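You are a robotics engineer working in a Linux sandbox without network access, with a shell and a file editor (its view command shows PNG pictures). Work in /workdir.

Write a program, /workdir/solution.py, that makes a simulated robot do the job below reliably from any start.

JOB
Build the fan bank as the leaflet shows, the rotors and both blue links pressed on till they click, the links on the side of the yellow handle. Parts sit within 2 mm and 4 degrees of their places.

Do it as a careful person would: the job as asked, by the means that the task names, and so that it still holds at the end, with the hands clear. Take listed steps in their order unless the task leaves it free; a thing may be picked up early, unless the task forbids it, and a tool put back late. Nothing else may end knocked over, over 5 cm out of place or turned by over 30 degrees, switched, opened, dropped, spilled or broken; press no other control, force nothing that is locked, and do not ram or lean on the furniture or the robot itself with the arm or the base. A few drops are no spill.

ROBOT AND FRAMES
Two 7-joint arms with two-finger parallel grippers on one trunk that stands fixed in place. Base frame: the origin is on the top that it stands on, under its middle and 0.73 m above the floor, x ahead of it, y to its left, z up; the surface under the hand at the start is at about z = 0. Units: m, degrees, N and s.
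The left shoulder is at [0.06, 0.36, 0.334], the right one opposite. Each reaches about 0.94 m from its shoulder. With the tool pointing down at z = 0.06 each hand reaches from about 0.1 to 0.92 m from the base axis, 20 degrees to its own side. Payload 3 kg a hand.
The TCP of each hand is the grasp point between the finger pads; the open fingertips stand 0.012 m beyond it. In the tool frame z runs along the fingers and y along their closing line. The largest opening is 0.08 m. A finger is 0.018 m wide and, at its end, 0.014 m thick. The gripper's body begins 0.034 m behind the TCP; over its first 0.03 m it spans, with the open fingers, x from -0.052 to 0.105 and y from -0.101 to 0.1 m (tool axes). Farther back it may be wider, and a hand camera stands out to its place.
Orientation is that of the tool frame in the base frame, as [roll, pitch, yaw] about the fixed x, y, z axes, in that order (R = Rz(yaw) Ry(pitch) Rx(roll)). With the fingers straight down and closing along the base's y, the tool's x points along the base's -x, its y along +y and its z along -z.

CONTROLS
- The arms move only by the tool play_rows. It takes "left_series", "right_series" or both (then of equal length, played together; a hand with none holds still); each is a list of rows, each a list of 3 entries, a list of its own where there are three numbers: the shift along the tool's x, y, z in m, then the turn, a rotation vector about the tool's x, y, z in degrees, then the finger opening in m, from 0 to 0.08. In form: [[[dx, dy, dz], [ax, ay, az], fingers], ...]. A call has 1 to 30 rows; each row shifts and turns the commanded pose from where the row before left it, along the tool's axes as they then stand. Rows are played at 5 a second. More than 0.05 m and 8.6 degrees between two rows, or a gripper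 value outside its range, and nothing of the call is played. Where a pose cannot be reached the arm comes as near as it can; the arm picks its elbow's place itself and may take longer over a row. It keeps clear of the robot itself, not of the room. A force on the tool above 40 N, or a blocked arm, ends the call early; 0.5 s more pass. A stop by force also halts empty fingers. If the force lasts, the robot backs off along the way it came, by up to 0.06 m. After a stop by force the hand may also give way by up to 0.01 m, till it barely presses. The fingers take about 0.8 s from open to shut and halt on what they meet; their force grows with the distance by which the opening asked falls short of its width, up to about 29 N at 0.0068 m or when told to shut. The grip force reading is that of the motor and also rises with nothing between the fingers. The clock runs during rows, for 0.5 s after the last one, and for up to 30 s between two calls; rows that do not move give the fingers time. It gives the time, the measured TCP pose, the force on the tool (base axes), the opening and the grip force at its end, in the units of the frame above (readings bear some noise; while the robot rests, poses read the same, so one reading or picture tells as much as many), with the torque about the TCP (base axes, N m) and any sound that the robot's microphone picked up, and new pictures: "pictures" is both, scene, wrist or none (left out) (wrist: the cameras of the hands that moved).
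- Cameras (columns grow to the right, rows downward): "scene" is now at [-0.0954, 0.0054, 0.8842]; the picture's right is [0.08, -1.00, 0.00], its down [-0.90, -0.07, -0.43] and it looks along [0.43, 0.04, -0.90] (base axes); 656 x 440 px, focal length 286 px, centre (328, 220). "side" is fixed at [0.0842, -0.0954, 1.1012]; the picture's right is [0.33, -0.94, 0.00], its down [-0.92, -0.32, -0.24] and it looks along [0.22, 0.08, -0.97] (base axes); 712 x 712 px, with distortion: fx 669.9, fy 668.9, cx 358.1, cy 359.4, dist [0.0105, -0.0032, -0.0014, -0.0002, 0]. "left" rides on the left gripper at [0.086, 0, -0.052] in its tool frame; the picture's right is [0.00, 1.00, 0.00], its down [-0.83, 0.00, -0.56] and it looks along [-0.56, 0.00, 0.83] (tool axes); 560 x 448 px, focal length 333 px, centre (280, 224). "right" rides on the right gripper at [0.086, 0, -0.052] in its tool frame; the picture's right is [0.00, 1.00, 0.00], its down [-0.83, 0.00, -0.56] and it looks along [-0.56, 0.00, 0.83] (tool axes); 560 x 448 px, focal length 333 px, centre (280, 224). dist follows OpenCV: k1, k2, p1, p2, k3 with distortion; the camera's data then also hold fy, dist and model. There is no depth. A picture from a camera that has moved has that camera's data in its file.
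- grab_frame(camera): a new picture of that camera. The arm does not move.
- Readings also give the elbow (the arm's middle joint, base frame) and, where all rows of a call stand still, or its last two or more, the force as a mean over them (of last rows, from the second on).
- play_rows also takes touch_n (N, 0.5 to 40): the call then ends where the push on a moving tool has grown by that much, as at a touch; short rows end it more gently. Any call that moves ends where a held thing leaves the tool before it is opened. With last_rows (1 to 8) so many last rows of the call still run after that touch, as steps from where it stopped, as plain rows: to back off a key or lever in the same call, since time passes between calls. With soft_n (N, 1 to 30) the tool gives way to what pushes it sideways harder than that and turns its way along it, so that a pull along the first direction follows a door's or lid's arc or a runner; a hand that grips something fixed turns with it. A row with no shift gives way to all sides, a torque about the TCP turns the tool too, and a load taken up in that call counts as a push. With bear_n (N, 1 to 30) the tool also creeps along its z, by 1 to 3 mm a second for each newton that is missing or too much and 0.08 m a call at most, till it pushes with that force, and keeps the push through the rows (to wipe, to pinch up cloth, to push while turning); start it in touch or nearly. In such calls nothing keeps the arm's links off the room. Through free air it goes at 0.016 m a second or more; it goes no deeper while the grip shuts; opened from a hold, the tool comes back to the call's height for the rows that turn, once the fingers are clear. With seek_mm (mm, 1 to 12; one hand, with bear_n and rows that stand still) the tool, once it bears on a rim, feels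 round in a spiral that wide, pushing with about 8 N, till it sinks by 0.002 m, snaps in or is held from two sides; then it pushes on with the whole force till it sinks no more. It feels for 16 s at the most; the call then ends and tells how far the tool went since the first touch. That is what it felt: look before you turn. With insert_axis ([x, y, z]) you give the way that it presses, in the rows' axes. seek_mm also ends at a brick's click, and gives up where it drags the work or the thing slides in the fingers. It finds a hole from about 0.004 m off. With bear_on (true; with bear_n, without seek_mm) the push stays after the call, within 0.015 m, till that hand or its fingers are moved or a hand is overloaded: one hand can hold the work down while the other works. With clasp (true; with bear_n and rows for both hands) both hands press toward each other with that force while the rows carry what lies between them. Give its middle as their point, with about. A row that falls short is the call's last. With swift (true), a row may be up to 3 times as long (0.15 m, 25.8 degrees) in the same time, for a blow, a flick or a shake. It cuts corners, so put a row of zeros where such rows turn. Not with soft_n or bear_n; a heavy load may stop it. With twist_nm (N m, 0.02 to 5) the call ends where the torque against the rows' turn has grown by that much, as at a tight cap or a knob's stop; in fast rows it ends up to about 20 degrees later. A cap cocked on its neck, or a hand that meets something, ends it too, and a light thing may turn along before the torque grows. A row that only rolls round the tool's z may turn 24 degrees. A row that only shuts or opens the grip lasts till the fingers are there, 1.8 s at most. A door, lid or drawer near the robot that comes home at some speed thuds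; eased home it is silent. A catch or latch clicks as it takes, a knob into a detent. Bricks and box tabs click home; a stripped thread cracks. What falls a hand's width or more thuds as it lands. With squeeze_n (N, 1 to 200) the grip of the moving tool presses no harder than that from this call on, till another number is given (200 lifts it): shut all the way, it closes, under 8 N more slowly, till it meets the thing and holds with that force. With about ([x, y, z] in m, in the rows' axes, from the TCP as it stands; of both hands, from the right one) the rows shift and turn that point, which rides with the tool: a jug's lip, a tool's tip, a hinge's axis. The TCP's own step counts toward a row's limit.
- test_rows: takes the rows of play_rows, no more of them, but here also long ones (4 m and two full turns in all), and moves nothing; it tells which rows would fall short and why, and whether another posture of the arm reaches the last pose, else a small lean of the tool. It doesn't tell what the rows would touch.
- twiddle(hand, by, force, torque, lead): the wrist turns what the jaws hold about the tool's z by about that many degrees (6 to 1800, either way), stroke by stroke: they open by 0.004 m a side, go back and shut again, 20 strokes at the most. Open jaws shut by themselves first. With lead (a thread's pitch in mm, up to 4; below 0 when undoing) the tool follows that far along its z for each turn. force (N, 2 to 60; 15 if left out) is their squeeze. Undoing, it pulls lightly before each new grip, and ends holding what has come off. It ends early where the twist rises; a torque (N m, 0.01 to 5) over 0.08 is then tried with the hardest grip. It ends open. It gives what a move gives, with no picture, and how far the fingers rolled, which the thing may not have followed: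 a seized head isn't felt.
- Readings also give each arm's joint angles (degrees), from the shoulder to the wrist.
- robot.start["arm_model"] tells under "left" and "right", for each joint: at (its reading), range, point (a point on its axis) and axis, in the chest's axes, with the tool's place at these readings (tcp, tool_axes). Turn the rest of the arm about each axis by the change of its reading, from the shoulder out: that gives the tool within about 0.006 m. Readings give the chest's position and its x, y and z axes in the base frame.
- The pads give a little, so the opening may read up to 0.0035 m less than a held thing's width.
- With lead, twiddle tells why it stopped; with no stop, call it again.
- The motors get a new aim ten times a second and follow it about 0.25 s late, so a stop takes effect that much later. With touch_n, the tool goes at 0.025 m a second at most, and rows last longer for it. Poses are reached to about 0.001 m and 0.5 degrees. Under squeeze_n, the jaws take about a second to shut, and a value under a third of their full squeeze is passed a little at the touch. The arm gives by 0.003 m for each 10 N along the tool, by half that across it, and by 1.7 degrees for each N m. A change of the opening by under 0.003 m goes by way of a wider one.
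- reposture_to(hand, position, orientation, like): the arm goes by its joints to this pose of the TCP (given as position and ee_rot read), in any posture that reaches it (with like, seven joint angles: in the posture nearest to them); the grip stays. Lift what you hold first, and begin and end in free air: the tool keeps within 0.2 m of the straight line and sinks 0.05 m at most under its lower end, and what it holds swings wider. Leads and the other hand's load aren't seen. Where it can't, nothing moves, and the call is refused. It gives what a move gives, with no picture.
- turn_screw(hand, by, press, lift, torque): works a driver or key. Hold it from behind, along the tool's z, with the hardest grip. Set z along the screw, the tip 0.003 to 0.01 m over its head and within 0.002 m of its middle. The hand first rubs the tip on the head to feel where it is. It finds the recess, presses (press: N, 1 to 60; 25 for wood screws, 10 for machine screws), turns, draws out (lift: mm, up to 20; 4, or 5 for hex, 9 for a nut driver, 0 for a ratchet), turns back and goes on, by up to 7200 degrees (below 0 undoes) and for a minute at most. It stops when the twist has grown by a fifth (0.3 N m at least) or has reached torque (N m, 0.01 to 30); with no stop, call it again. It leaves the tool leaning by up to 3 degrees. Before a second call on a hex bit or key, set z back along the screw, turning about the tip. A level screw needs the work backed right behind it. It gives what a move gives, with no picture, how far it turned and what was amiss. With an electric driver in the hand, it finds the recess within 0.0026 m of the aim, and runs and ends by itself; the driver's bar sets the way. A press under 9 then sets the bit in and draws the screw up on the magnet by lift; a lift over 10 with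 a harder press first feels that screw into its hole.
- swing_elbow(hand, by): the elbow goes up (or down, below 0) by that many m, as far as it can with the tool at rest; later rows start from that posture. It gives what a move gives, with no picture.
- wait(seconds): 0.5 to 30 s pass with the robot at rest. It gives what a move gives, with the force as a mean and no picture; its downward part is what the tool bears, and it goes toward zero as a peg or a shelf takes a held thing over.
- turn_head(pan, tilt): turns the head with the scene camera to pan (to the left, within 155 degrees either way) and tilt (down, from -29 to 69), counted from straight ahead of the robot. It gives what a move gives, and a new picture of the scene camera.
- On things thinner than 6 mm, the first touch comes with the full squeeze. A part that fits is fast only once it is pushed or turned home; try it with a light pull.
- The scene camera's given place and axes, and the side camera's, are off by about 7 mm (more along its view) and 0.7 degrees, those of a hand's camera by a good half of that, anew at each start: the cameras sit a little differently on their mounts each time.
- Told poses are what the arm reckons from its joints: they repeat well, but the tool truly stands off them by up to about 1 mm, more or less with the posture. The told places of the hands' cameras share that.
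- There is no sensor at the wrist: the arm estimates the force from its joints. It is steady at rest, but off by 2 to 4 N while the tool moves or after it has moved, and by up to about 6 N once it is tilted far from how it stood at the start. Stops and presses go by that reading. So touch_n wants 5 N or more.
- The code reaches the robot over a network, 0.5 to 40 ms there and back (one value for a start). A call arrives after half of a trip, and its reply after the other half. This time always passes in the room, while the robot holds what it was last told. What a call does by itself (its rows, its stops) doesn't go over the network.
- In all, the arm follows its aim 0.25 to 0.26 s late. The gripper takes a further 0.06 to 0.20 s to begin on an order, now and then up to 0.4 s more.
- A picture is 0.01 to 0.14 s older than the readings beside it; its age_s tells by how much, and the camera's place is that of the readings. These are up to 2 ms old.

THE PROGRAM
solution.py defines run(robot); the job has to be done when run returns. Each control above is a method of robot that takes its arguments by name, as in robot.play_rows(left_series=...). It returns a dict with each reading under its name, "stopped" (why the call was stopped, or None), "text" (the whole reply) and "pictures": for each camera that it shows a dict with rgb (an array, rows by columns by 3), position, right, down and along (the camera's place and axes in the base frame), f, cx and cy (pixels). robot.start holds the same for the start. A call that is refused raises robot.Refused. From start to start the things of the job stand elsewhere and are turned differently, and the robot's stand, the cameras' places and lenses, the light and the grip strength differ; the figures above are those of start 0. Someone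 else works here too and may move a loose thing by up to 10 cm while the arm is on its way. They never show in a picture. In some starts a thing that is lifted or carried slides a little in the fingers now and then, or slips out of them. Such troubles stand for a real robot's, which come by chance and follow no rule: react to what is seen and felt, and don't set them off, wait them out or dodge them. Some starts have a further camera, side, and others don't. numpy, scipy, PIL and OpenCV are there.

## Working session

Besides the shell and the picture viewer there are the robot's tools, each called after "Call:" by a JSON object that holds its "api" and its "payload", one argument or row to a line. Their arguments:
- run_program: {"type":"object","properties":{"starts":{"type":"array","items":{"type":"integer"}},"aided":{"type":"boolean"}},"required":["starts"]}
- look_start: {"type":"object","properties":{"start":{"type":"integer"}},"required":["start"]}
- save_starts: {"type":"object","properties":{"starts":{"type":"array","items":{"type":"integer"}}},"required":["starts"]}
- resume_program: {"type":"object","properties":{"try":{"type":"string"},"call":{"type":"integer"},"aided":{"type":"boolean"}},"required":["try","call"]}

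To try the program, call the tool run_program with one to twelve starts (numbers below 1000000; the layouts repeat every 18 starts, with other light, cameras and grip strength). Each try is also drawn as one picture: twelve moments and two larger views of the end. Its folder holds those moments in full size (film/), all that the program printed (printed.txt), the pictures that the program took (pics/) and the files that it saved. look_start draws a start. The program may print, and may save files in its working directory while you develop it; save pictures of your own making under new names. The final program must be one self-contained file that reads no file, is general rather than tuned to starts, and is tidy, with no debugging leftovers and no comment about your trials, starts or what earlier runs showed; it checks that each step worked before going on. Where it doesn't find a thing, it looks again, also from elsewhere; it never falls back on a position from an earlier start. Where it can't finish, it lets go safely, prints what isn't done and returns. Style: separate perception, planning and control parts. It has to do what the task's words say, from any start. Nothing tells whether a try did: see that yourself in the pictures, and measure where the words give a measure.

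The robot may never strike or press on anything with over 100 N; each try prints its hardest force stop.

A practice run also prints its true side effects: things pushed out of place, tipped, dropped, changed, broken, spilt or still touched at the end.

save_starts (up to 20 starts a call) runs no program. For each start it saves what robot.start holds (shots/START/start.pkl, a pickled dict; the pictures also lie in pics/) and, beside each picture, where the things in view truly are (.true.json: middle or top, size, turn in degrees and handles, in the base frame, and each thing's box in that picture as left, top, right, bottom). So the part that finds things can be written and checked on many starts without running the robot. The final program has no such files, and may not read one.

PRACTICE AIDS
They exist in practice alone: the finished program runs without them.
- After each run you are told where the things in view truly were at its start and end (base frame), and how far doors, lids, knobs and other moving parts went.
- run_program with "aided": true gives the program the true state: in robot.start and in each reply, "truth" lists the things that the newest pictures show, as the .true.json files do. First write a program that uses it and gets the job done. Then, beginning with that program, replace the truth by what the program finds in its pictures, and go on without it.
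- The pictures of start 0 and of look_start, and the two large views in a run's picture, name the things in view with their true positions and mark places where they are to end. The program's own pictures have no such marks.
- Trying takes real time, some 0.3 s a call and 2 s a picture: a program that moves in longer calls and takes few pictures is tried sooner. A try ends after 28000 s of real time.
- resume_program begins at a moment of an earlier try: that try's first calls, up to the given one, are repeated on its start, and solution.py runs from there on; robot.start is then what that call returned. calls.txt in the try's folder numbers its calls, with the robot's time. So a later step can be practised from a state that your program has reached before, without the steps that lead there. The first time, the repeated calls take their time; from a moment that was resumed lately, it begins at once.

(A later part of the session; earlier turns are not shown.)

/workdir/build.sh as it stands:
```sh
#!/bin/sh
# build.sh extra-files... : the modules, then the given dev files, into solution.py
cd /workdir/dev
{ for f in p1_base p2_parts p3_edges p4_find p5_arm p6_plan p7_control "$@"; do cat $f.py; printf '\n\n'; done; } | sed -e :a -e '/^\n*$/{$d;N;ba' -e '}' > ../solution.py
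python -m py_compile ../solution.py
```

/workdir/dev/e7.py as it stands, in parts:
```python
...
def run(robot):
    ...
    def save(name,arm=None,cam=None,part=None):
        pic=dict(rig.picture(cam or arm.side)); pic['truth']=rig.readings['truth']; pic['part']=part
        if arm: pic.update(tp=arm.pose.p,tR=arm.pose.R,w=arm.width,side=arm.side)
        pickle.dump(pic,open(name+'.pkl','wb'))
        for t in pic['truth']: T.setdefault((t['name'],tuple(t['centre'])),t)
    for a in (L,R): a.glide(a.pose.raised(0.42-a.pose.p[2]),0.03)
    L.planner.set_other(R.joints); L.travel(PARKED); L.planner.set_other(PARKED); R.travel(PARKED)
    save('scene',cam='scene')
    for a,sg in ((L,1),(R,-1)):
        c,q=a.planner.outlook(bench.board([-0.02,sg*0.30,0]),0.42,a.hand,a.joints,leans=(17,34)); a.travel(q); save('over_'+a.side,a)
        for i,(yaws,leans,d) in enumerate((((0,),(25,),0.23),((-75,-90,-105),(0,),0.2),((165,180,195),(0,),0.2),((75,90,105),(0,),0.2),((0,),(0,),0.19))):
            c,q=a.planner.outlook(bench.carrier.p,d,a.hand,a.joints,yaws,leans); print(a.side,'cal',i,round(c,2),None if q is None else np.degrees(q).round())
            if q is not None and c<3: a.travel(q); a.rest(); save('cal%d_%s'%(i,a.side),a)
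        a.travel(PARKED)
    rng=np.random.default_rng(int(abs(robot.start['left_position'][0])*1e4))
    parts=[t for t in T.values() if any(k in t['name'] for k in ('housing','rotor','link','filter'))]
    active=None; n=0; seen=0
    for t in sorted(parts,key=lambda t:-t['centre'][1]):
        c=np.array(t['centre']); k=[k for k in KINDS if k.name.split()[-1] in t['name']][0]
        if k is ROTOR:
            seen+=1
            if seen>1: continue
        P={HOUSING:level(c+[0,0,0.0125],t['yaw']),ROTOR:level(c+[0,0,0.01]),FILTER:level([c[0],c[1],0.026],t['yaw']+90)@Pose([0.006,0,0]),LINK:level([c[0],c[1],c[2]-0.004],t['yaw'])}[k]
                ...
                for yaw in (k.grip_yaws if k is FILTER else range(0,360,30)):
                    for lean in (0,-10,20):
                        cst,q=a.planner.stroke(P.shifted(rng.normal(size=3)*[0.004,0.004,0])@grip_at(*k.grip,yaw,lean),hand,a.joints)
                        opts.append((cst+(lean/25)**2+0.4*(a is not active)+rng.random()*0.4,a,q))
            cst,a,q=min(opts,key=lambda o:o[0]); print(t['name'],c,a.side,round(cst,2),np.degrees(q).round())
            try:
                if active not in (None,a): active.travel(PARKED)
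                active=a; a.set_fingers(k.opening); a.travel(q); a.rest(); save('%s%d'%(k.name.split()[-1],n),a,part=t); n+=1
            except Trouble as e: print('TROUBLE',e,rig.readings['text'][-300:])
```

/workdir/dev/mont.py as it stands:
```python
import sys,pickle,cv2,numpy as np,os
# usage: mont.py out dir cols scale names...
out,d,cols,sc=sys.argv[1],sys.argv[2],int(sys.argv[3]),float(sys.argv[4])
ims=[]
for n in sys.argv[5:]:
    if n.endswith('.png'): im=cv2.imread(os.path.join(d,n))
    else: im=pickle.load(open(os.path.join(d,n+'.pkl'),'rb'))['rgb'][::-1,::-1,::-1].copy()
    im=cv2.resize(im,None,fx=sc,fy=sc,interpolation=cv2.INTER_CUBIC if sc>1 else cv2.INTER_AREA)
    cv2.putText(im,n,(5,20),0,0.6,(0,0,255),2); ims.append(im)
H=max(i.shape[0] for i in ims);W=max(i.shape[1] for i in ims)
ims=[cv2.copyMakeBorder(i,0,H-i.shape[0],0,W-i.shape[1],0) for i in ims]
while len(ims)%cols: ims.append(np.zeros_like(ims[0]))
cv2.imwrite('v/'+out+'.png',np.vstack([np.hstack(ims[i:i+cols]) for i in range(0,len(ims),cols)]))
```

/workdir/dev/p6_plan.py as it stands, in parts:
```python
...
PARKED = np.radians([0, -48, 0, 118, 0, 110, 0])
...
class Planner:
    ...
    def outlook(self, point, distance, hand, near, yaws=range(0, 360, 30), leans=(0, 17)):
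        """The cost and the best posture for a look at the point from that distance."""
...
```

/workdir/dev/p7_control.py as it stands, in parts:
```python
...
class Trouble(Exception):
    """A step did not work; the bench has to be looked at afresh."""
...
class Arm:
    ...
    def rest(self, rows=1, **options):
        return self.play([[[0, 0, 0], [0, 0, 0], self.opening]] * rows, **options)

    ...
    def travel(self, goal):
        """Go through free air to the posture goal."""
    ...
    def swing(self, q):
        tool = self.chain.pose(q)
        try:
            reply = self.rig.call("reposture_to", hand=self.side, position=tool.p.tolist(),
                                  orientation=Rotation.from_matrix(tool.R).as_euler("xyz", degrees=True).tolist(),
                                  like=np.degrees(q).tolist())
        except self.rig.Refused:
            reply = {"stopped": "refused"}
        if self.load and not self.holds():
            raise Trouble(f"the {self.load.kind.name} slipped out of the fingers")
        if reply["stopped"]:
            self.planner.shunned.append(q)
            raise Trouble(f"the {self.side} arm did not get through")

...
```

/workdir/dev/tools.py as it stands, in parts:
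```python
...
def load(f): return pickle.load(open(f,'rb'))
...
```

View /workdir/v/a.png

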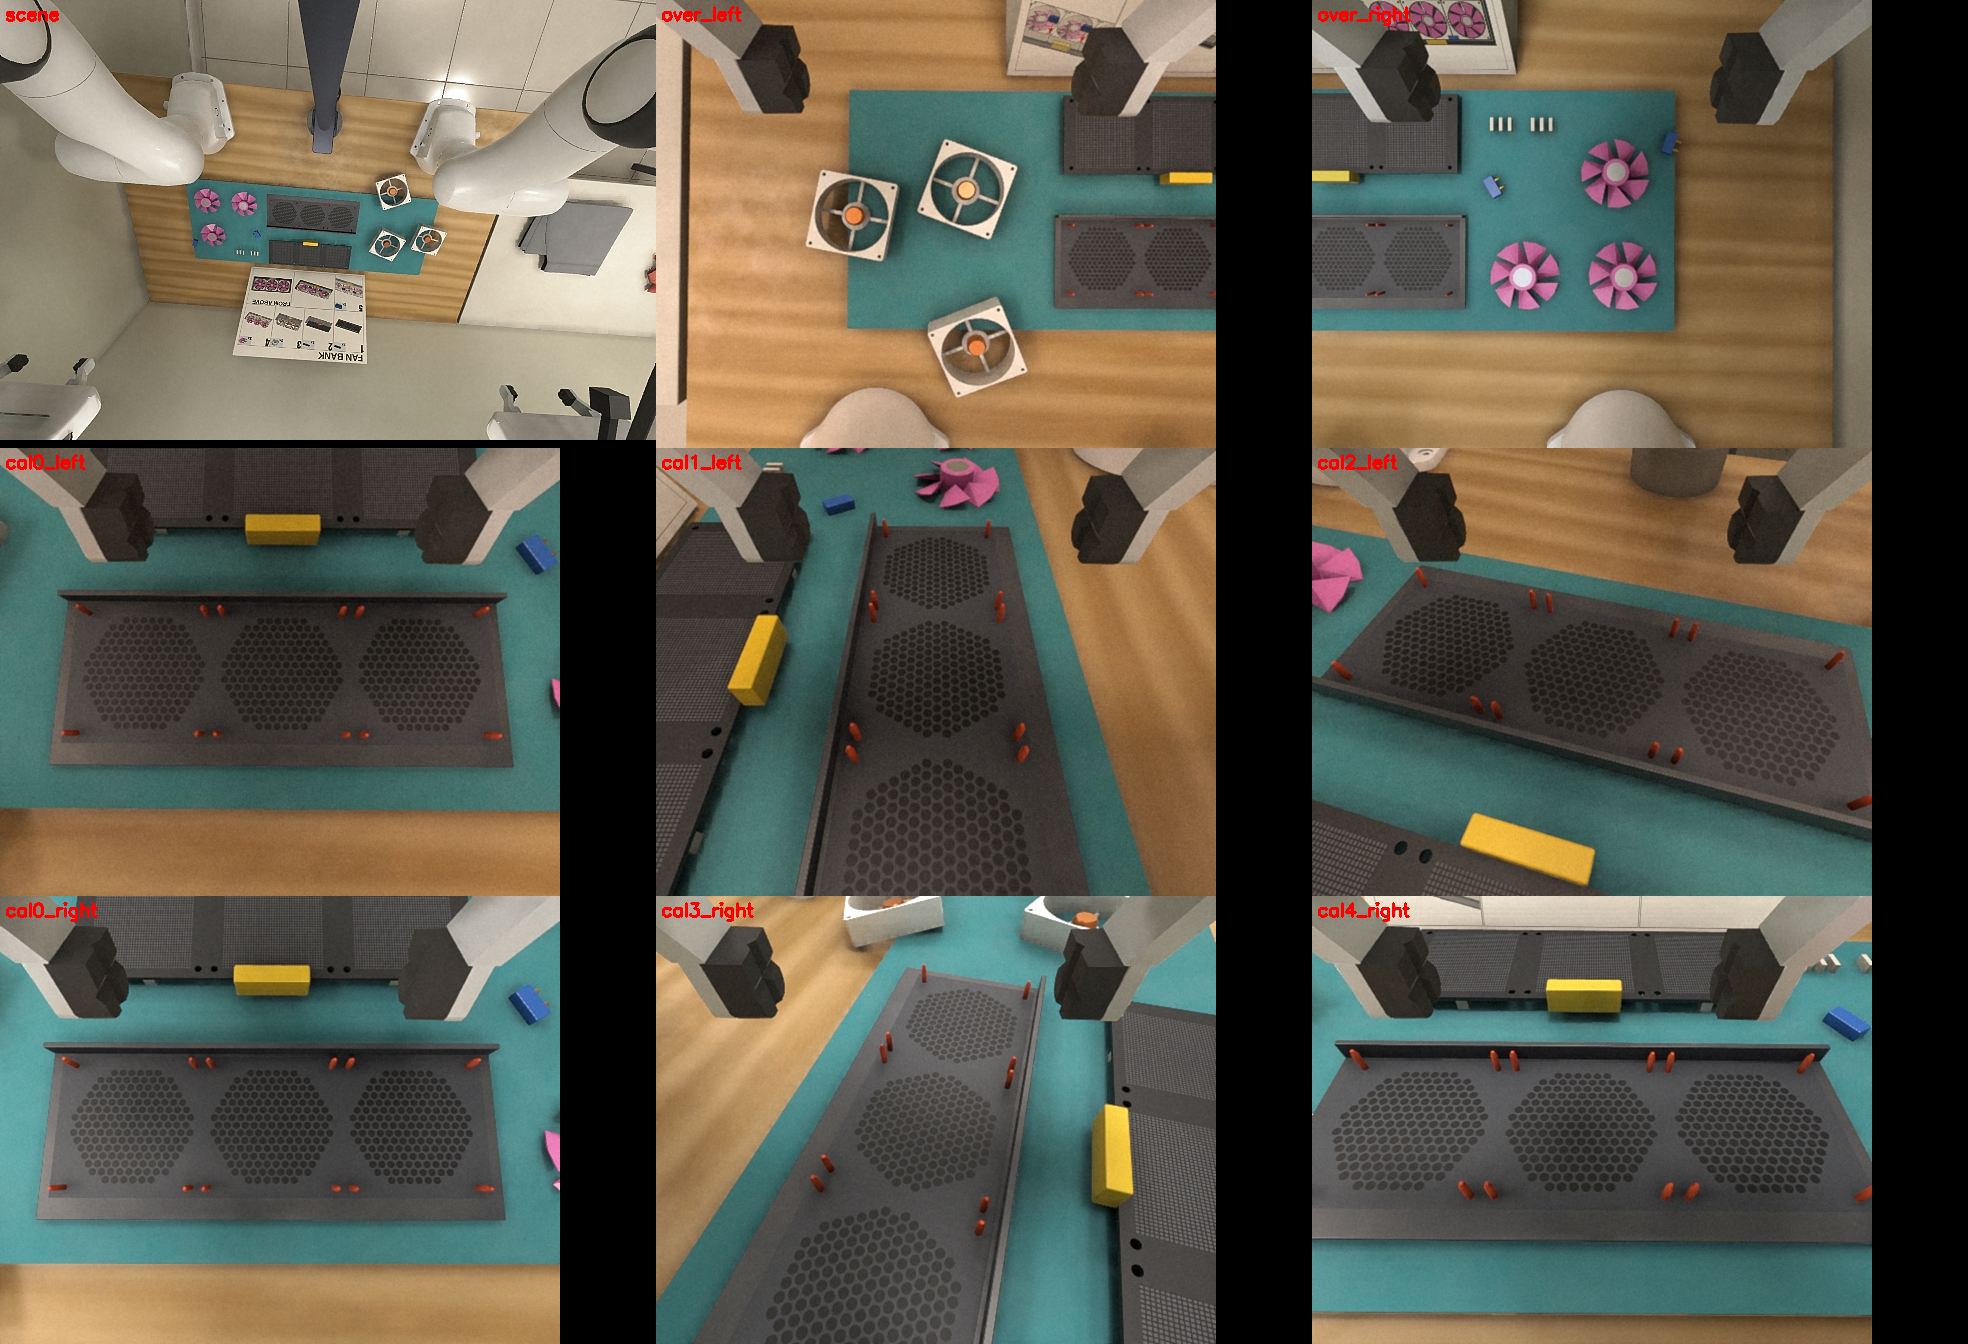

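View /workdir/v/b.png

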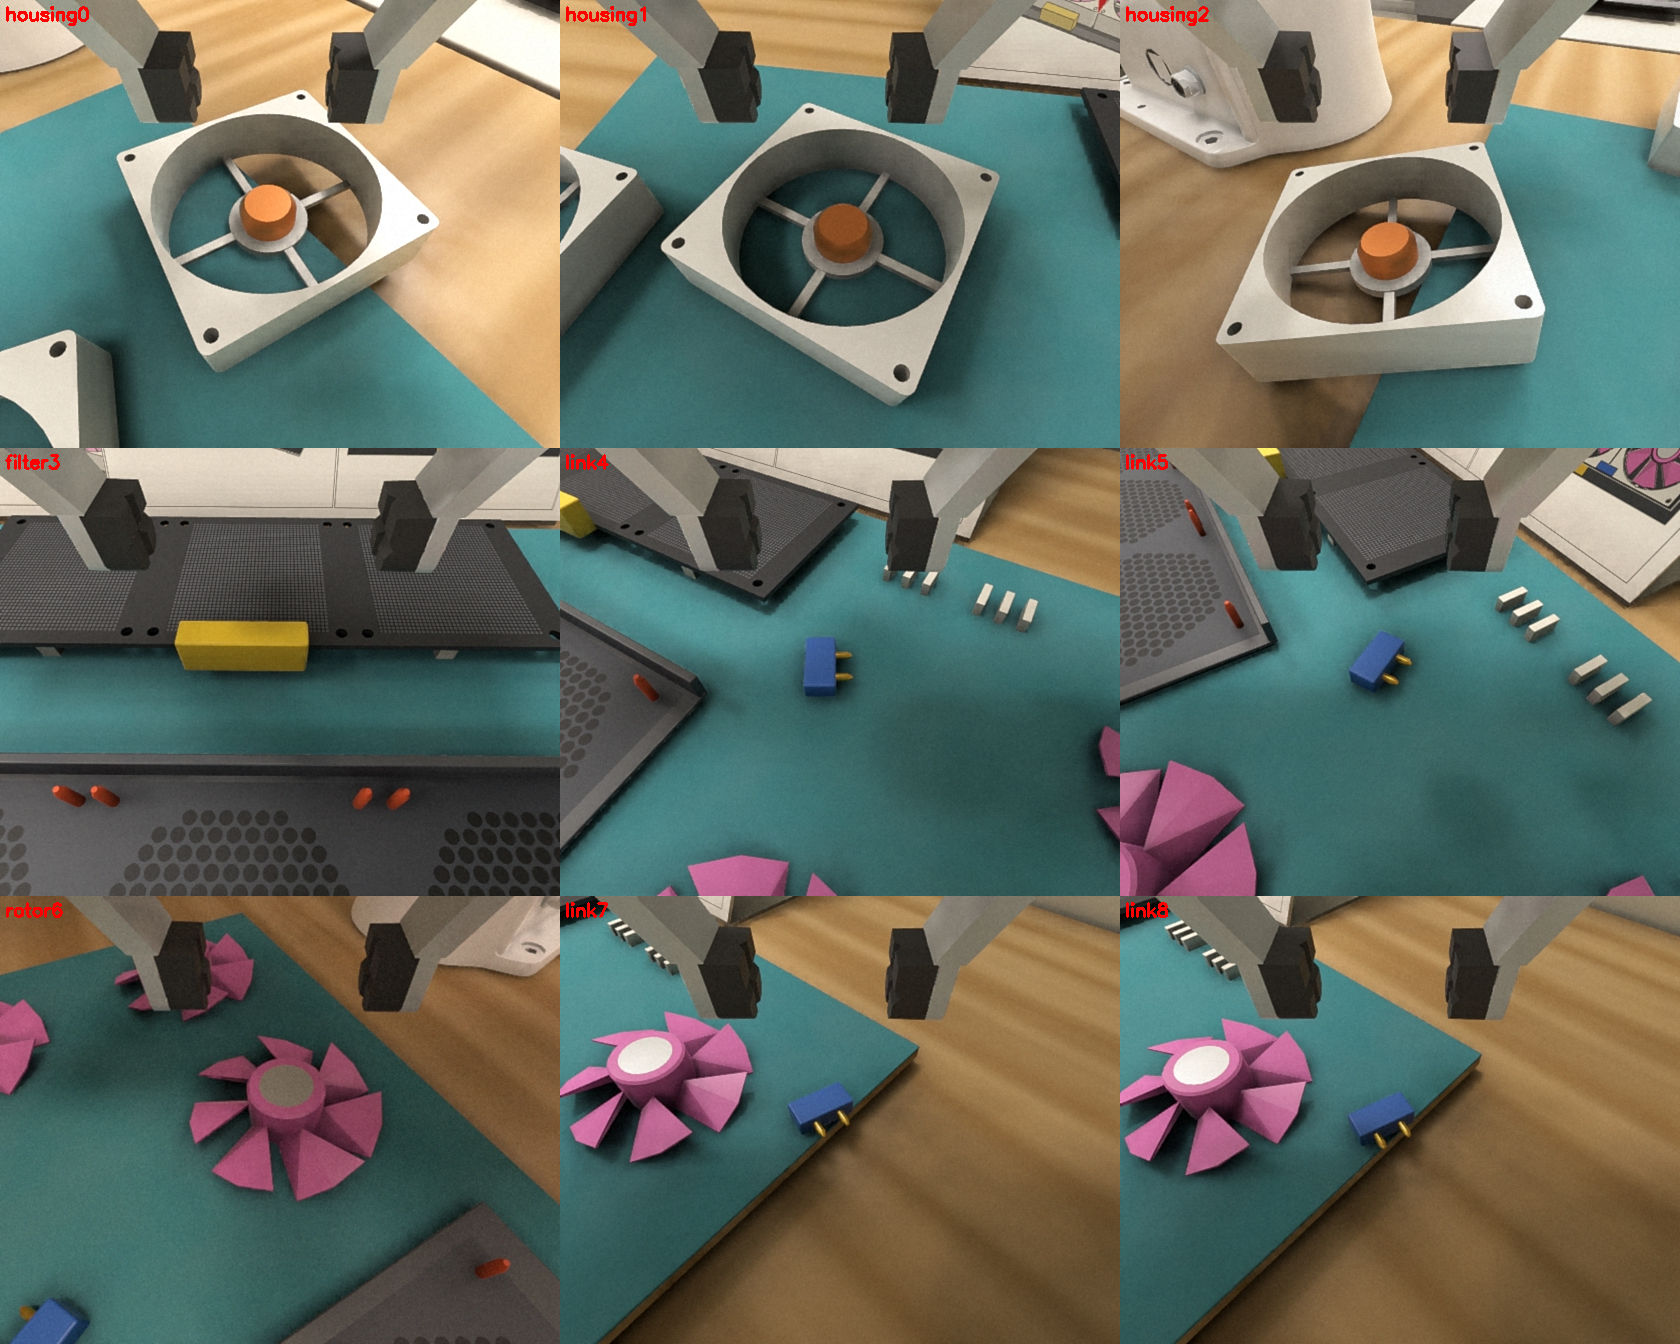

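```bash
cd /workdir && python - <<'E'
import re
s=open('dev/e7.py').read()
old=s[s.index("        for i,(yaws,leans,d) in enumerate"):s.index("        a.travel(PARKED)\n    rng")]
new='''        for i,(yaws,leans,d) in enumerate((((0,),(25,),0.23),((-60,-75,-90,-105),(0,12),0.2),((150,165,180,195,210),(0,12),0.2),((60,75,90,105),(0,12),0.2),((0,),(0,),0.19))):
            c,q=min(((lambda o:(o[0]+3*abs(y),o[1]))(a.planner.outlook(bench.carrier((0,y,0)),d,a.hand,a.joints,yaws,leans)) for y in (0,-0.05,0.05)),key=lambda o:o[0]); print(a.side,'cal',i,round(c,2),None if q is None else np.degrees(q).round())
            try:
                if c<1.3: a.travel(q); a.rest(); save('cal%d_%s'%(i,a.side),a)
            except Trouble as e: print('TROUBLE',e)
'''
s=s.replace(old,new)
s=s.replace("except Trouble as e: print('TROUBLE',e,rig.readings['text'][-300:])","except Trouble as e: print('TROUBLE',e)")
open('dev/e7.py','w').write(s)
s=open('dev/p7_control.py').read()
s=s.replace('''        except self.rig.Refused:
            reply = {"stopped": "refused"}''','''        except self.rig.Refused as refusal:
            reply = {"stopped": str(refusal)}''')
s=s.replace('''raise Trouble(f"the {self.side} arm did not get through")''','''raise Trouble(f"the {self.side} arm did not get through: {reply['stopped']}")''')
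open('dev/p7_control.py','w').write(s)
E
./build.sh e7 && echo ok
```

```text
ok
```

Call:
{"api": "run_program", "payload": {
  "starts": [1,3,6,8,10,13],
  "aided": true
}}

```text
start 1: the program ran to its end; ended at 121 s after 97 calls; force stops 0; side effects: none; picture: runs/009_start1/film.png
truly, at the start (base frame, m): dust filter middle [0.396, -0.165, 0.032], turned -90.0 degrees; fan housing middle [0.177, 0.103, 0.027], turned 101.0 degrees; fan housing middle [0.168, 0.246, 0.027], turned -33.0 degrees; fan housing middle [0.412, 0.19, 0.027], turned 59.0 degrees; pink rotor middle [0.23, -0.39, 0.024], turned -90.0 degrees; pink rotor middle [0.23, -0.51, 0.024], turned -90.0 degrees; pink rotor middle [0.355, -0.5, 0.024], turned -90.0 degrees; blue link middle [0.143, -0.19, 0.01], turned 138.0 degrees; blue link middle [0.448, -0.376, 0.019], turned 77.0 degrees; fan leaflet middle [0.58, -0.165, 0.133], turned -90.0 degrees; teal work board middle [0.31, -0.165, 0.012], turned -90.0 degrees; fan carrier middle [0.246, -0.165, 0.024], turned -90.0 degrees
truly, at the end (base frame, m): dust filter middle [0.396, -0.165, 0.032], turned -90.0 degrees; fan housing middle [0.177, 0.103, 0.027], turned 101.0 degrees; fan housing middle [0.168, 0.246, 0.027], turned -33.0 degrees; fan housing middle [0.412, 0.19, 0.027], turned 59.0 degrees; pink rotor middle [0.23, -0.39, 0.024], turned -90.0 degrees; pink rotor middle [0.23, -0.51, 0.024], turned -90.0 degrees; pink rotor middle [0.355, -0.5, 0.024], turned -90.0 degrees; blue link middle [0.143, -0.19, 0.01], turned 138.0 degrees; blue link middle [0.448, -0.376, 0.019], turned 77.0 degrees; fan carrier middle [0.246, -0.165, 0.024], turned -90.0 degrees; teal work board middle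 [0.31, -0.165, 0.012], turned -90.0 degrees; fan leaflet middle [0.58, -0.165, 0.133], turned -90.0 degrees
left cal 0 0.23 [ 45.  23.  18. 114.  18.  57.  51.]
left cal 1 0.15 [ 61.  23.   9. 116.  -2.  53.  11.]
left cal 2 0.26 [ 64.  20.   8. 123. -22.  42. -61.]
left cal 3 0.65 [  45.   18.   23.  133.  -17.   19. -173.]
left cal 4 0.57 [ 65.  19.   7. 127.  -4.  34.  75.]
right cal 0 0.18 [ 36. -15.  -0. 162.  17.  55.  23.]
right cal 1 1.0 [ -3. -31.  73. 166.  55.  37.  79.]
right cal 2 1.31 [  37.  -12.   16.  168.    8.   23. -165.]
right cal 3 0.41 [ 39. -12.  15. 165.   3.  39.  -9.]
right cal 4 1.73 [ -8. -54.  84. 168.  75.  56.   7.]
fan housing [0.168 0.246 0.027] right 1.81 [ 32.  48.  50. 108. -36.  45. -78.]
fan housing [0.412 0.19  0.027] right 0.34 [ 49.  37.   8. 103.  -7.  40.   2.]
fan housing [0.177 0.103 0.027] right 0.42 [ 52.  16.  21. 142. -15.  23. -75.]
dust filter [ 0.396 -0.165  0.032] right 0.5 [  35.    1.   -0.  165.    0.   14. -145.]
blue link [ 0.143 -0.19   0.01 ] left 1.19 [ 55.  26.  24. 129.  -6.  21. -51.]
blue link [ 0.143 -0.19   0.01 ] left 0.46 [ 55.  26.  24. 130.  -5.  21. -51.]
blue link [ 0.448 -0.376  0.019] right 1.35 [-24.   5.  25. 161.  34.   9. -80.]
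blue link [ 0.448 -0.376  0.019] right 1.04 [-25.   6.  25. 160.  32.   9. -78.]
pink rotor [ 0.23  -0.39   0.024] right 2.81 [-42.  10.  49. 163. 151. -23.   5.]

start 3: the program ran to its end; ended at 112 s after 97 calls; force stops 0; side effects: none; picture: runs/009_start3/film.png
truly, at the start (base frame, m): dust filter middle [0.449, -0.039, 0.032], turned 88.0 degrees; fan housing middle [0.285, 0.213, 0.027], turned -90.0 degrees; fan housing middle [0.314, 0.43, 0.02], turned -90.0 degrees; fan housing middle [0.476, 0.279, 0.027], turned -164.0 degrees; pink rotor middle [0.28, -0.24, 0.024], turned -90.0 degrees; pink rotor middle [0.28, -0.36, 0.024], turned -90.0 degrees; pink rotor middle [0.405, -0.35, 0.024], turned -90.0 degrees; blue link middle [0.504, -0.264, 0.019], turned -65.0 degrees; blue link middle [0.492, -0.307, 0.019], turned 94.0 degrees; fan leaflet middle [0.63, -0.015, 0.133], turned -90.0 degrees; teal work board middle [0.36, -0.015, 0.012], turned -90.0 degrees; fan carrier middle [0.296, -0.015, 0.024], turned -90.0 degrees
truly, at the end (base frame, m): dust filter middle [0.449, -0.039, 0.032], turned 88.0 degrees; fan housing middle [0.359, 0.213, 0.027], turned -92.0 degrees; fan housing middle [0.314, 0.43, 0.02], turned -90.0 degrees; fan housing middle [0.476, 0.279, 0.027], turned -164.0 degrees; pink rotor middle [0.28, -0.24, 0.024], turned -90.0 degrees; pink rotor middle [0.28, -0.36, 0.024], turned -90.0 degrees; pink rotor middle [0.405, -0.35, 0.024], turned -90.0 degrees; blue link middle [0.504, -0.264, 0.019], turned -65.0 degrees; blue link middle [0.492, -0.307, 0.019], turned 94.0 degrees; fan leaflet middle [0.63, -0.015, 0.133], turned -90.0 degrees; teal work board middle [0.36, -0.015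, 0.012], turned -90.0 degrees; fan carrier middle [0.296, -0.015, 0.024], turned -90.0 degrees
left cal 0 0.18 [ 39.   9.  10. 133.  21.  56.  35.]
left cal 1 0.12 [ 51.   8.   6. 140.  -2.  45.  -1.]
left cal 2 0.26 [ 47.   5.  11. 147. -26.  31. -69.]
left cal 3 0.54 [ 71.   4. -13. 150.  29.  24.  91.]
left cal 4 0.18 [ 65.   5.  -5. 150.   1.  26.  59.]
right cal 0 0.22 [ 54.   6.  -8. 138.  23.  57.  31.]
right cal 1 0.42 [ 48.  -5.   4. 161.  31.  23.  83.]
right cal 2 0.51 [ 23.   2.  28. 152.  -2.  26. -97.]
right cal 3 0.16 [ 41.  -1.  11. 156.   0.  25. -53.]
right cal 4 0.35 [ 19.   1.  38. 155.  -2.  24.  59.]
fan housing [0.314 0.43  0.02 ] left 1.77 [-18.  -5.   0. 168.   7.  37.   6.]
fan housing [0.476 0.279 0.027] left 0.14 [  7.   9.   3. 152.  -2.  19.  -2.]
fan housing [0.285 0.213 0.027] right 0.82 [ 60.  33.   9. 112.  -8.  36.  14.]
dust filter [ 0.449 -0.039  0.032] left 1.21 [ 51.  27.  -8. 124.  -9.  22.  50.]
pink rotor [ 0.28  -0.24   0.024] left 0.27 [ 58.  34.  11. 109. -10.  38.  46.]
blue link [ 0.504 -0.264  0.019] left 0.48 [ 56.  53.   0.  76. -11.  46.  58.]
blue link [ 0.504 -0.264  0.019] left 0.7 [60. 56. -5. 68. -7. 54. 86.]
blue link [ 0.492 -0.307  0.019] left 0.36 [61. 60. -5. 63. -6. 53. 66.]
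blue link [ 0.492 -0.307  0.019] left 0.21 [55. 67.  5. 49. -5. 65. 63.]

start 6: the program ran to its end; ended at 128 s after 103 calls; force stops 0; side effects: none; picture: runs/009_start6/film.png
truly, at the start (base frame, m): dust filter middle [0.446, -0.115, 0.032], turned -90.0 degrees; fan housing middle [0.187, 0.109, 0.022], turned 8.0 degrees; fan housing middle [0.197, 0.241, 0.024], turned -100.0 degrees; fan housing middle [0.335, 0.127, 0.027], turned 89.0 degrees; pink rotor middle [0.28, -0.34, 0.024], turned -90.0 degrees; pink rotor middle [0.28, -0.46, 0.024], turned -90.0 degrees; pink rotor middle [0.405, -0.45, 0.024], turned -90.0 degrees; blue link middle [0.214, -0.168, 0.019], turned 74.0 degrees; blue link middle [0.345, -0.538, 0.005], turned 0.0 degrees; fan leaflet middle [0.626, -0.104, 0.133], turned -89.0 degrees; teal work board middle [0.36, -0.115, 0.012], turned -90.0 degrees; fan carrier middle [0.296, -0.115, 0.024], turned -90.0 degrees
truly, at the end (base frame, m): dust filter middle [0.446, -0.115, 0.032], turned -90.0 degrees; fan housing middle [0.187, 0.109, 0.022], turned 8.0 degrees; fan housing middle [0.197, 0.241, 0.024], turned -100.0 degrees; fan housing middle [0.335, 0.127, 0.027], turned 89.0 degrees; pink rotor middle [0.28, -0.34, 0.024], turned -90.0 degrees; pink rotor middle [0.28, -0.46, 0.024], turned -90.0 degrees; pink rotor middle [0.405, -0.45, 0.024], turned -90.0 degrees; blue link middle [0.214, -0.168, 0.019], turned 74.0 degrees; blue link middle [0.345, -0.538, 0.005], turned 0.0 degrees; teal work board middle [0.36, -0.115, 0.012], turned -90.0 degrees; fan carrier middle [0.296, -0.115, 0.024], turned -90.0 degrees
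left cal 0 0.23 [ 46.  20.  10. 117.  20.  59.  43.]
left cal 1 0.13 [ 49.  20.  15. 122.  -6.  51.   7.]
left cal 2 0.26 [ 53.  16.  12. 129. -25.  38. -65.]
left cal 3 0.7 [  38.   21.   25.  125.  -15.   36. -181.]
left cal 4 0.55 [ 60.  16.   5. 133.  -3.  31.  67.]
right cal 0 0.17 [ 17.  -4.  20. 150.  20.  56.  23.]
right cal 1 0.32 [ 21. -11.  27. 166.  40.  26.  71.]
right cal 2 0.5 [  40.   -9.    2.  165.    1.   24. -109.]
right cal 3 0.19 [ 36.  -8.  13. 161. -11.  36. -33.]
right cal 4 0.37 [ 38.  -5.  16. 162.   3.  22.  51.]
fan housing [0.197 0.241 0.024] right 1.24 [ 51.  33.  25. 118. -17.  24. -23.]
fan housing [0.335 0.127 0.027] right 0.31 [ 58.  25.   3. 124.  -3.  30.  34.]
fan housing [0.187 0.109 0.022] right 0.25 [ 72.  16.   2. 140.  -1.  23.  67.]
dust filter [ 0.446 -0.115  0.032] right 0.42 [ 37.   9.  -1. 153.   0.  18.  35.]
blue link [ 0.214 -0.168  0.019] left 0.74 [ 61.  24.  12. 128. -10.  29.   5.]
blue link [ 0.214 -0.168  0.019] left 0.3 [ 66.  23.   7. 128.  -6.  29.   2.]
pink rotor [ 0.28  -0.34   0.024] left 0.62 [ 37.  60.  45.  84. -41.  48. -29.]
blue link [ 0.345 -0.538  0.005] right 1.37 [-28.  -0.  -4. 167.  -0.  13.  -2.]
blue link [ 0.345 -0.538  0.005] right 0.7 [-29.   0.  -3. 166.   0.  13.  -3.]

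start 8: the program ran to its end; ended at 131 s after 104 calls; force stops 0; side effects: none; picture: runs/009_start8/film.png
truly, at the start (base frame, m): dust filter middle [0.451, 0.073, 0.032], turned 84.0 degrees; fan housing middle [0.285, 0.263, 0.027], turned -90.0 degrees; fan housing middle [0.308, 0.388, 0.027], turned -176.0 degrees; fan housing middle [0.501, 0.331, 0.027], turned -10.0 degrees; pink rotor middle [0.28, -0.19, 0.024], turned -90.0 degrees; pink rotor middle [0.28, -0.31, 0.024], turned -90.0 degrees; pink rotor middle [0.405, -0.3, 0.024], turned -90.0 degrees; blue link middle [0.184, -0.163, 0.005], turned 54.0 degrees; blue link middle [0.512, -0.316, 0.019], turned -115.0 degrees; fan leaflet middle [0.631, 0.026, 0.133], turned -90.0 degrees; teal work board middle [0.36, 0.035, 0.012], turned -90.0 degrees
truly, at the end (base frame, m): dust filter middle [0.451, 0.073, 0.032], turned 84.0 degrees; fan housing middle [0.285, 0.263, 0.027], turned -90.0 degrees; fan housing middle [0.308, 0.388, 0.027], turned -176.0 degrees; fan housing middle [0.501, 0.331, 0.027], turned -10.0 degrees; pink rotor middle [0.28, -0.19, 0.024], turned -90.0 degrees; pink rotor middle [0.28, -0.31, 0.024], turned -90.0 degrees; pink rotor middle [0.405, -0.3, 0.024], turned -90.0 degrees; blue link middle [0.184, -0.163, 0.005], turned 54.0 degrees; blue link middle [0.512, -0.316, 0.019], turned -115.0 degrees; fan leaflet middle [0.631, 0.026, 0.133], turned -90.0 degrees; teal work board middle [0.36, 0.035, 0.012], turned -90.0 degrees; fan carrier middle [0.296, 0.035, 0.024], turned -90.0 degrees
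left cal 0 0.17 [ 31.   4.  14. 140.  20.  56.  31.]
left cal 1 0.15 [ 39.  -5.  15. 160.   3.  24.  -9.]
left cal 2 0.31 [ 51.  -2.   3. 157. -29.  23. -85.]
left cal 3 0.5 [ 59.  -2.  -5. 157.  29.  23.  87.]
left cal 4 0.2 [ 30.  -1.  26. 158.   1.  23.  55.]
right cal 0 0.19 [ 51.  11.  -1. 130.  23.  57.  35.]
right cal 1 0.42 [ 81.   6. -22. 147.  32.  25.  91.]
right cal 2 0.43 [ 56.   7.   4. 144. -24.  32. -69.]
right cal 3 0.14 [ 53.   9.   8. 139. -14.  42. -33.]
right cal 4 0.27 [ 49.   7.  11. 147.  -3.  27.  63.]
fan housing [0.308 0.388 0.027] right 1.14 [ 49.  63.  34.  69. -34.  49.  -9.]
fan housing [0.501 0.331 0.027] left 0.73 [ -0.  12.   4. 148.  -2.  20. -34.]
fan housing [0.285 0.263 0.027] right 0.79 [ 47.  42.  26. 100. -25.  44.  26.]
dust filter [0.451 0.073 0.032] right 0.67 [ 50.  30.  -5. 118. -12.  26.  62.]
blue link [ 0.184 -0.163  0.005] left 1.15 [ 68.  22.   7. 130.  -6.  28.  13.]
blue link [ 0.184 -0.163  0.005] left 0.57 [ 61.  23.  15. 129. -13.  29. -40.]
pink rotor [ 0.28  -0.19   0.024] left 0.15 [ 56.  30.  13. 117. -11.  34. -14.]
blue link [ 0.512 -0.316  0.019] left 0.43 [55. 62.  2. 60. -3. 48.  3.]
blue link [ 0.512 -0.316  0.019] left 0.34 [59. 65. -3. 53. -3. 53. 35.]

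start 10: the program ran to its end; ended at 125 s after 105 calls; force stops 0; side effects: none; picture: runs/009_start10/film.png
truly, at the start (base frame, m): dust filter middle [0.396, -0.065, 0.032], turned -90.0 degrees; fan housing middle [0.235, 0.163, 0.027], turned -90.0 degrees; fan housing middle [0.313, 0.319, 0.027], turned 107.0 degrees; fan housing middle [0.382, 0.178, 0.027], turned 25.0 degrees; pink rotor middle [0.23, -0.29, 0.024], turned -90.0 degrees; pink rotor middle [0.23, -0.41, 0.024], turned -90.0 degrees; pink rotor middle [0.355, -0.4, 0.024], turned -90.0 degrees; blue link middle [0.327, -0.318, 0.019], turned -156.0 degrees; blue link middle [0.478, -0.368, 0.01], turned -58.0 degrees; fan leaflet middle [0.58, -0.065, 0.133], turned -90.0 degrees; teal work board middle [0.31, -0.065, 0.012], turned -90.0 degrees
truly, at the end (base frame, m): dust filter middle [0.396, -0.065, 0.032], turned -90.0 degrees; fan housing middle [0.235, 0.163, 0.027], turned -90.0 degrees; fan housing middle [0.313, 0.319, 0.027], turned 107.0 degrees; fan housing middle [0.382, 0.178, 0.027], turned 25.0 degrees; pink rotor middle [0.23, -0.29, 0.024], turned -90.0 degrees; pink rotor middle [0.23, -0.41, 0.024], turned -90.0 degrees; pink rotor middle [0.355, -0.4, 0.024], turned -90.0 degrees; blue link middle [0.327, -0.318, 0.019], turned -156.0 degrees; blue link middle [0.478, -0.368, 0.01], turned -58.0 degrees; fan leaflet middle [0.58, -0.065, 0.133], turned -90.0 degrees; teal work board middle [0.31, -0.065, 0.012], turned -90.0 degrees; fan carrier middle [0.246, -0.065, 0.024], turned -90.0 degrees
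left cal 0 0.23 [ 60.  10.  -2. 132.  26.  55.  39.]
left cal 1 0.14 [ 52.  11.  14. 136.  -2.  46.   7.]
left cal 2 0.26 [ 49.   8.  18. 142. -26.  35. -61.]
left cal 3 0.71 [  38.   12.   28.  139.  -11.   31. -181.]
left cal 4 0.56 [ 54.   8.  13. 146.  -4.  27.  71.]
right cal 0 0.22 [ 52.  -5.  -4. 151.  22.  53.  31.]
right cal 1 0.34 [ 38. -10.  22. 166.  40.  22.  83.]
right cal 2 0.42 [ 51.  -9.   8. 164. -25.  27. -69.]
right cal 3 0.15 [ 42.  -6.  17. 158.  -7.  38. -25.]
right cal 4 0.37 [ 44.  -9.  18. 167.   7.  22.  55.]
fan housing [0.313 0.319 0.027] right 0.88 [ 56.  48.  16.  85. -16.  49. -30.]
fan housing [0.382 0.178 0.027] right 0.38 [ 47.  31.  12. 118.  -3.  23. -25.]
fan housing [0.235 0.163 0.027] right 0.24 [ 58.  25.  13. 126. -11.  30. -11.]
dust filter [ 0.396 -0.065  0.032] right 0.35 [ 45.   8.   1. 154.  -1.  18.  47.]
pink rotor [ 0.23  -0.29   0.024] left 1.27 [ 24.  61.  59. 100. -59.  48. -14.]
blue link [ 0.327 -0.318  0.019] left 0.32 [ 45.  57.  33.  76. -34.  57. -41.]
blue link [ 0.327 -0.318  0.019] left 0.22 [ 57.  50.  16.  81. -15.  51.  11.]
blue link [ 0.478 -0.368  0.01 ] right 0.94 [ -9.   9.   6. 152.  -3.  19. -32.]
blue link [ 0.478 -0.368  0.01 ] right 0.43 [ -6.   8.   5. 154.  -2.  18. -31.]

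start 13: the program ran to its end; ended at 120 s after 100 calls; force stops 0; side effects: none; picture: runs/009_start13/film.png
truly, at the start (base frame, m): dust filter middle [0.446, 0.085, 0.032], turned -90.0 degrees; fan housing middle [0.285, 0.313, 0.027], turned -90.0 degrees; fan housing middle [0.298, 0.479, 0.027], turned 22.0 degrees; fan housing middle [0.445, 0.342, 0.027], turned -13.0 degrees; pink rotor middle [0.28, -0.14, 0.024], turned -90.0 degrees; pink rotor middle [0.28, -0.26, 0.024], turned -90.0 degrees; pink rotor middle [0.405, -0.25, 0.024], turned -90.0 degrees; blue link middle [0.191, -0.016, 0.01], turned -118.0 degrees; blue link middle [0.192, -0.251, 0.01], turned -106.0 degrees; fan leaflet middle [0.628, 0.067, 0.133], turned -90.0 degrees; teal work board middle [0.36, 0.085, 0.012], turned -90.0 degrees; fan carrier middle [0.296, 0.085, 0.024], turned -90.0 degrees
truly, at the end (base frame, m): dust filter middle [0.446, 0.085, 0.032], turned -90.0 degrees; fan housing middle [0.325, 0.362, 0.027], turned -90.0 degrees; fan housing middle [0.298, 0.479, 0.027], turned 22.0 degrees; fan housing middle [0.445, 0.342, 0.027], turned -13.0 degrees; pink rotor middle [0.28, -0.14, 0.024], turned -90.0 degrees; pink rotor middle [0.28, -0.26, 0.024], turned -90.0 degrees; pink rotor middle [0.405, -0.25, 0.024], turned -90.0 degrees; blue link middle [0.191, -0.016, 0.01], turned -118.0 degrees; blue link middle [0.192, -0.251, 0.01], turned -106.0 degrees; fan carrier middle [0.296, 0.085, 0.024], turned -90.0 degrees; teal work board middle [0.36, 0.085, 0.012], turned -90.0 degrees
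left cal 0 0.26 [ 62.  -1. -22. 146.  19.  56.  27.]
left cal 1 0.15 [ 32.  -4.  18. 155.  -2.  40.  -9.]
left cal 2 0.26 [ 37.  -7.  13. 163. -25.  24. -77.]
left cal 3 0.44 [ 37.  -7.  12. 163.  34.  24.  79.]
left cal 4 0.15 [ 50.  -7.   2. 165.   1.  22.  51.]
right cal 0 0.2 [ 51.  16.   3. 122.  23.  59.  39.]
right cal 1 0.51 [ 93.  13. -31. 138.  37.  29.  91.]
right cal 2 0.44 [ 47.  13.  16. 135. -27.  36. -65.]
right cal 3 0.13 [ 41.  10.  17. 140.  -6.  30. -41.]
right cal 4 0.3 [ 53.  12.  11. 138.  -5.  30.  67.]
fan housing [0.298 0.479 0.027] left 1.43 [-25.  -4.  -0. 166.  -2.  38.  -1.]
fan housing [0.445 0.342 0.027] left 0.27 [ -1.   6.   3. 157.  -1.  17. -70.]
fan housing [0.285 0.313 0.027] right 0.97 [ 38.  57.  44.  85. -44.  57.  34.]
dust filter [0.446 0.085 0.032] right 0.36 [ 48.  25.   4. 125.  -4.  30.  54.]
blue link [ 0.191 -0.016  0.01 ] right 0.76 [ 67.   3.   2. 163.  -0.  15.  38.]
blue link [ 0.191 -0.016  0.01 ] right 0.37 [ 66.   4.   3. 161.  -1.  15.  37.]
pink rotor [ 0.28  -0.14   0.024] left 0.76 [ 55.  23.  11. 129.  -9.  29. -47.]
blue link [ 0.192 -0.251  0.01 ] left 0.58 [ 45.  36.  31. 115. -18.  30. -51.]
blue link [ 0.192 -0.251  0.01 ] left 0.87 [ 42.  41.  35. 109. -24.  34. -47.]
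```

```bash
cd /workdir && python dev/mont.py a runs 4 0.8 009_start1/link4 009_start1/link6 009_start3/link5 009_start3/link7 009_start6/link4 009_start6/link7 009_start8/link4 009_start8/link7 009_start10/link7 009_start13/link4 009_start13/link7 009_start3/filter3 009_start1/housing0 009_start3/housing0 009_start3/housing2 009_start1/rotor8 && python dev/mont.py b runs 3 0.95 009_start1/scene 009_start3/scene 009_start6/scene 009_start8/scene 009_start10/scene 009_start13/scene 009_start1/over_right 009_start6/over_right 009_start13/over_right; python -c "
import pickle;p=pickle.load(open('runs/009_start1/link4.pkl','rb'));print({k:v for k,v in p.items() if k not in('rgb','truth')});print(p['truth'][0])"
```

```text
{'position': array([ 0.208 , -0.1257,  0.1256]), 'right': array([ 0.7417, -0.6708, -0.0037]), 'down': array([-0.479 , -0.5336,  0.697 ]), 'along': array([-0.4695, -0.5153, -0.717 ]), 'f': 333.2, 'cx': 280.0, 'cy': 224.0, 'age_s': 0.107, 'part': {'name': 'blue link', 'centre': [0.143, -0.19, 0.01], 'size': [0.026, 0.009, 0.02], 'yaw': 138.0, 'tilt': 0, 'foot_top_z': [0.0, 0.02]}, 'tp': array([ 0.1458, -0.1962,  0.09  ]), 'tR': array([[ 0.66024133,  0.74156494, -0.11900763],
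       [ 0.73070356, -0.67087228, -0.12650174],
       [-0.17364818, -0.00343762, -0.98480175]]), 'w': 0.0372, 'side': 'left'}
{'name': 'dust filter', 'centre': [0.396, -0.165, 0.032], 'size': [0.288, 0.108, 0.018], 'yaw': -90.0, 'tilt': 0, 'foot_top_z': [0.023, 0.041]}
```

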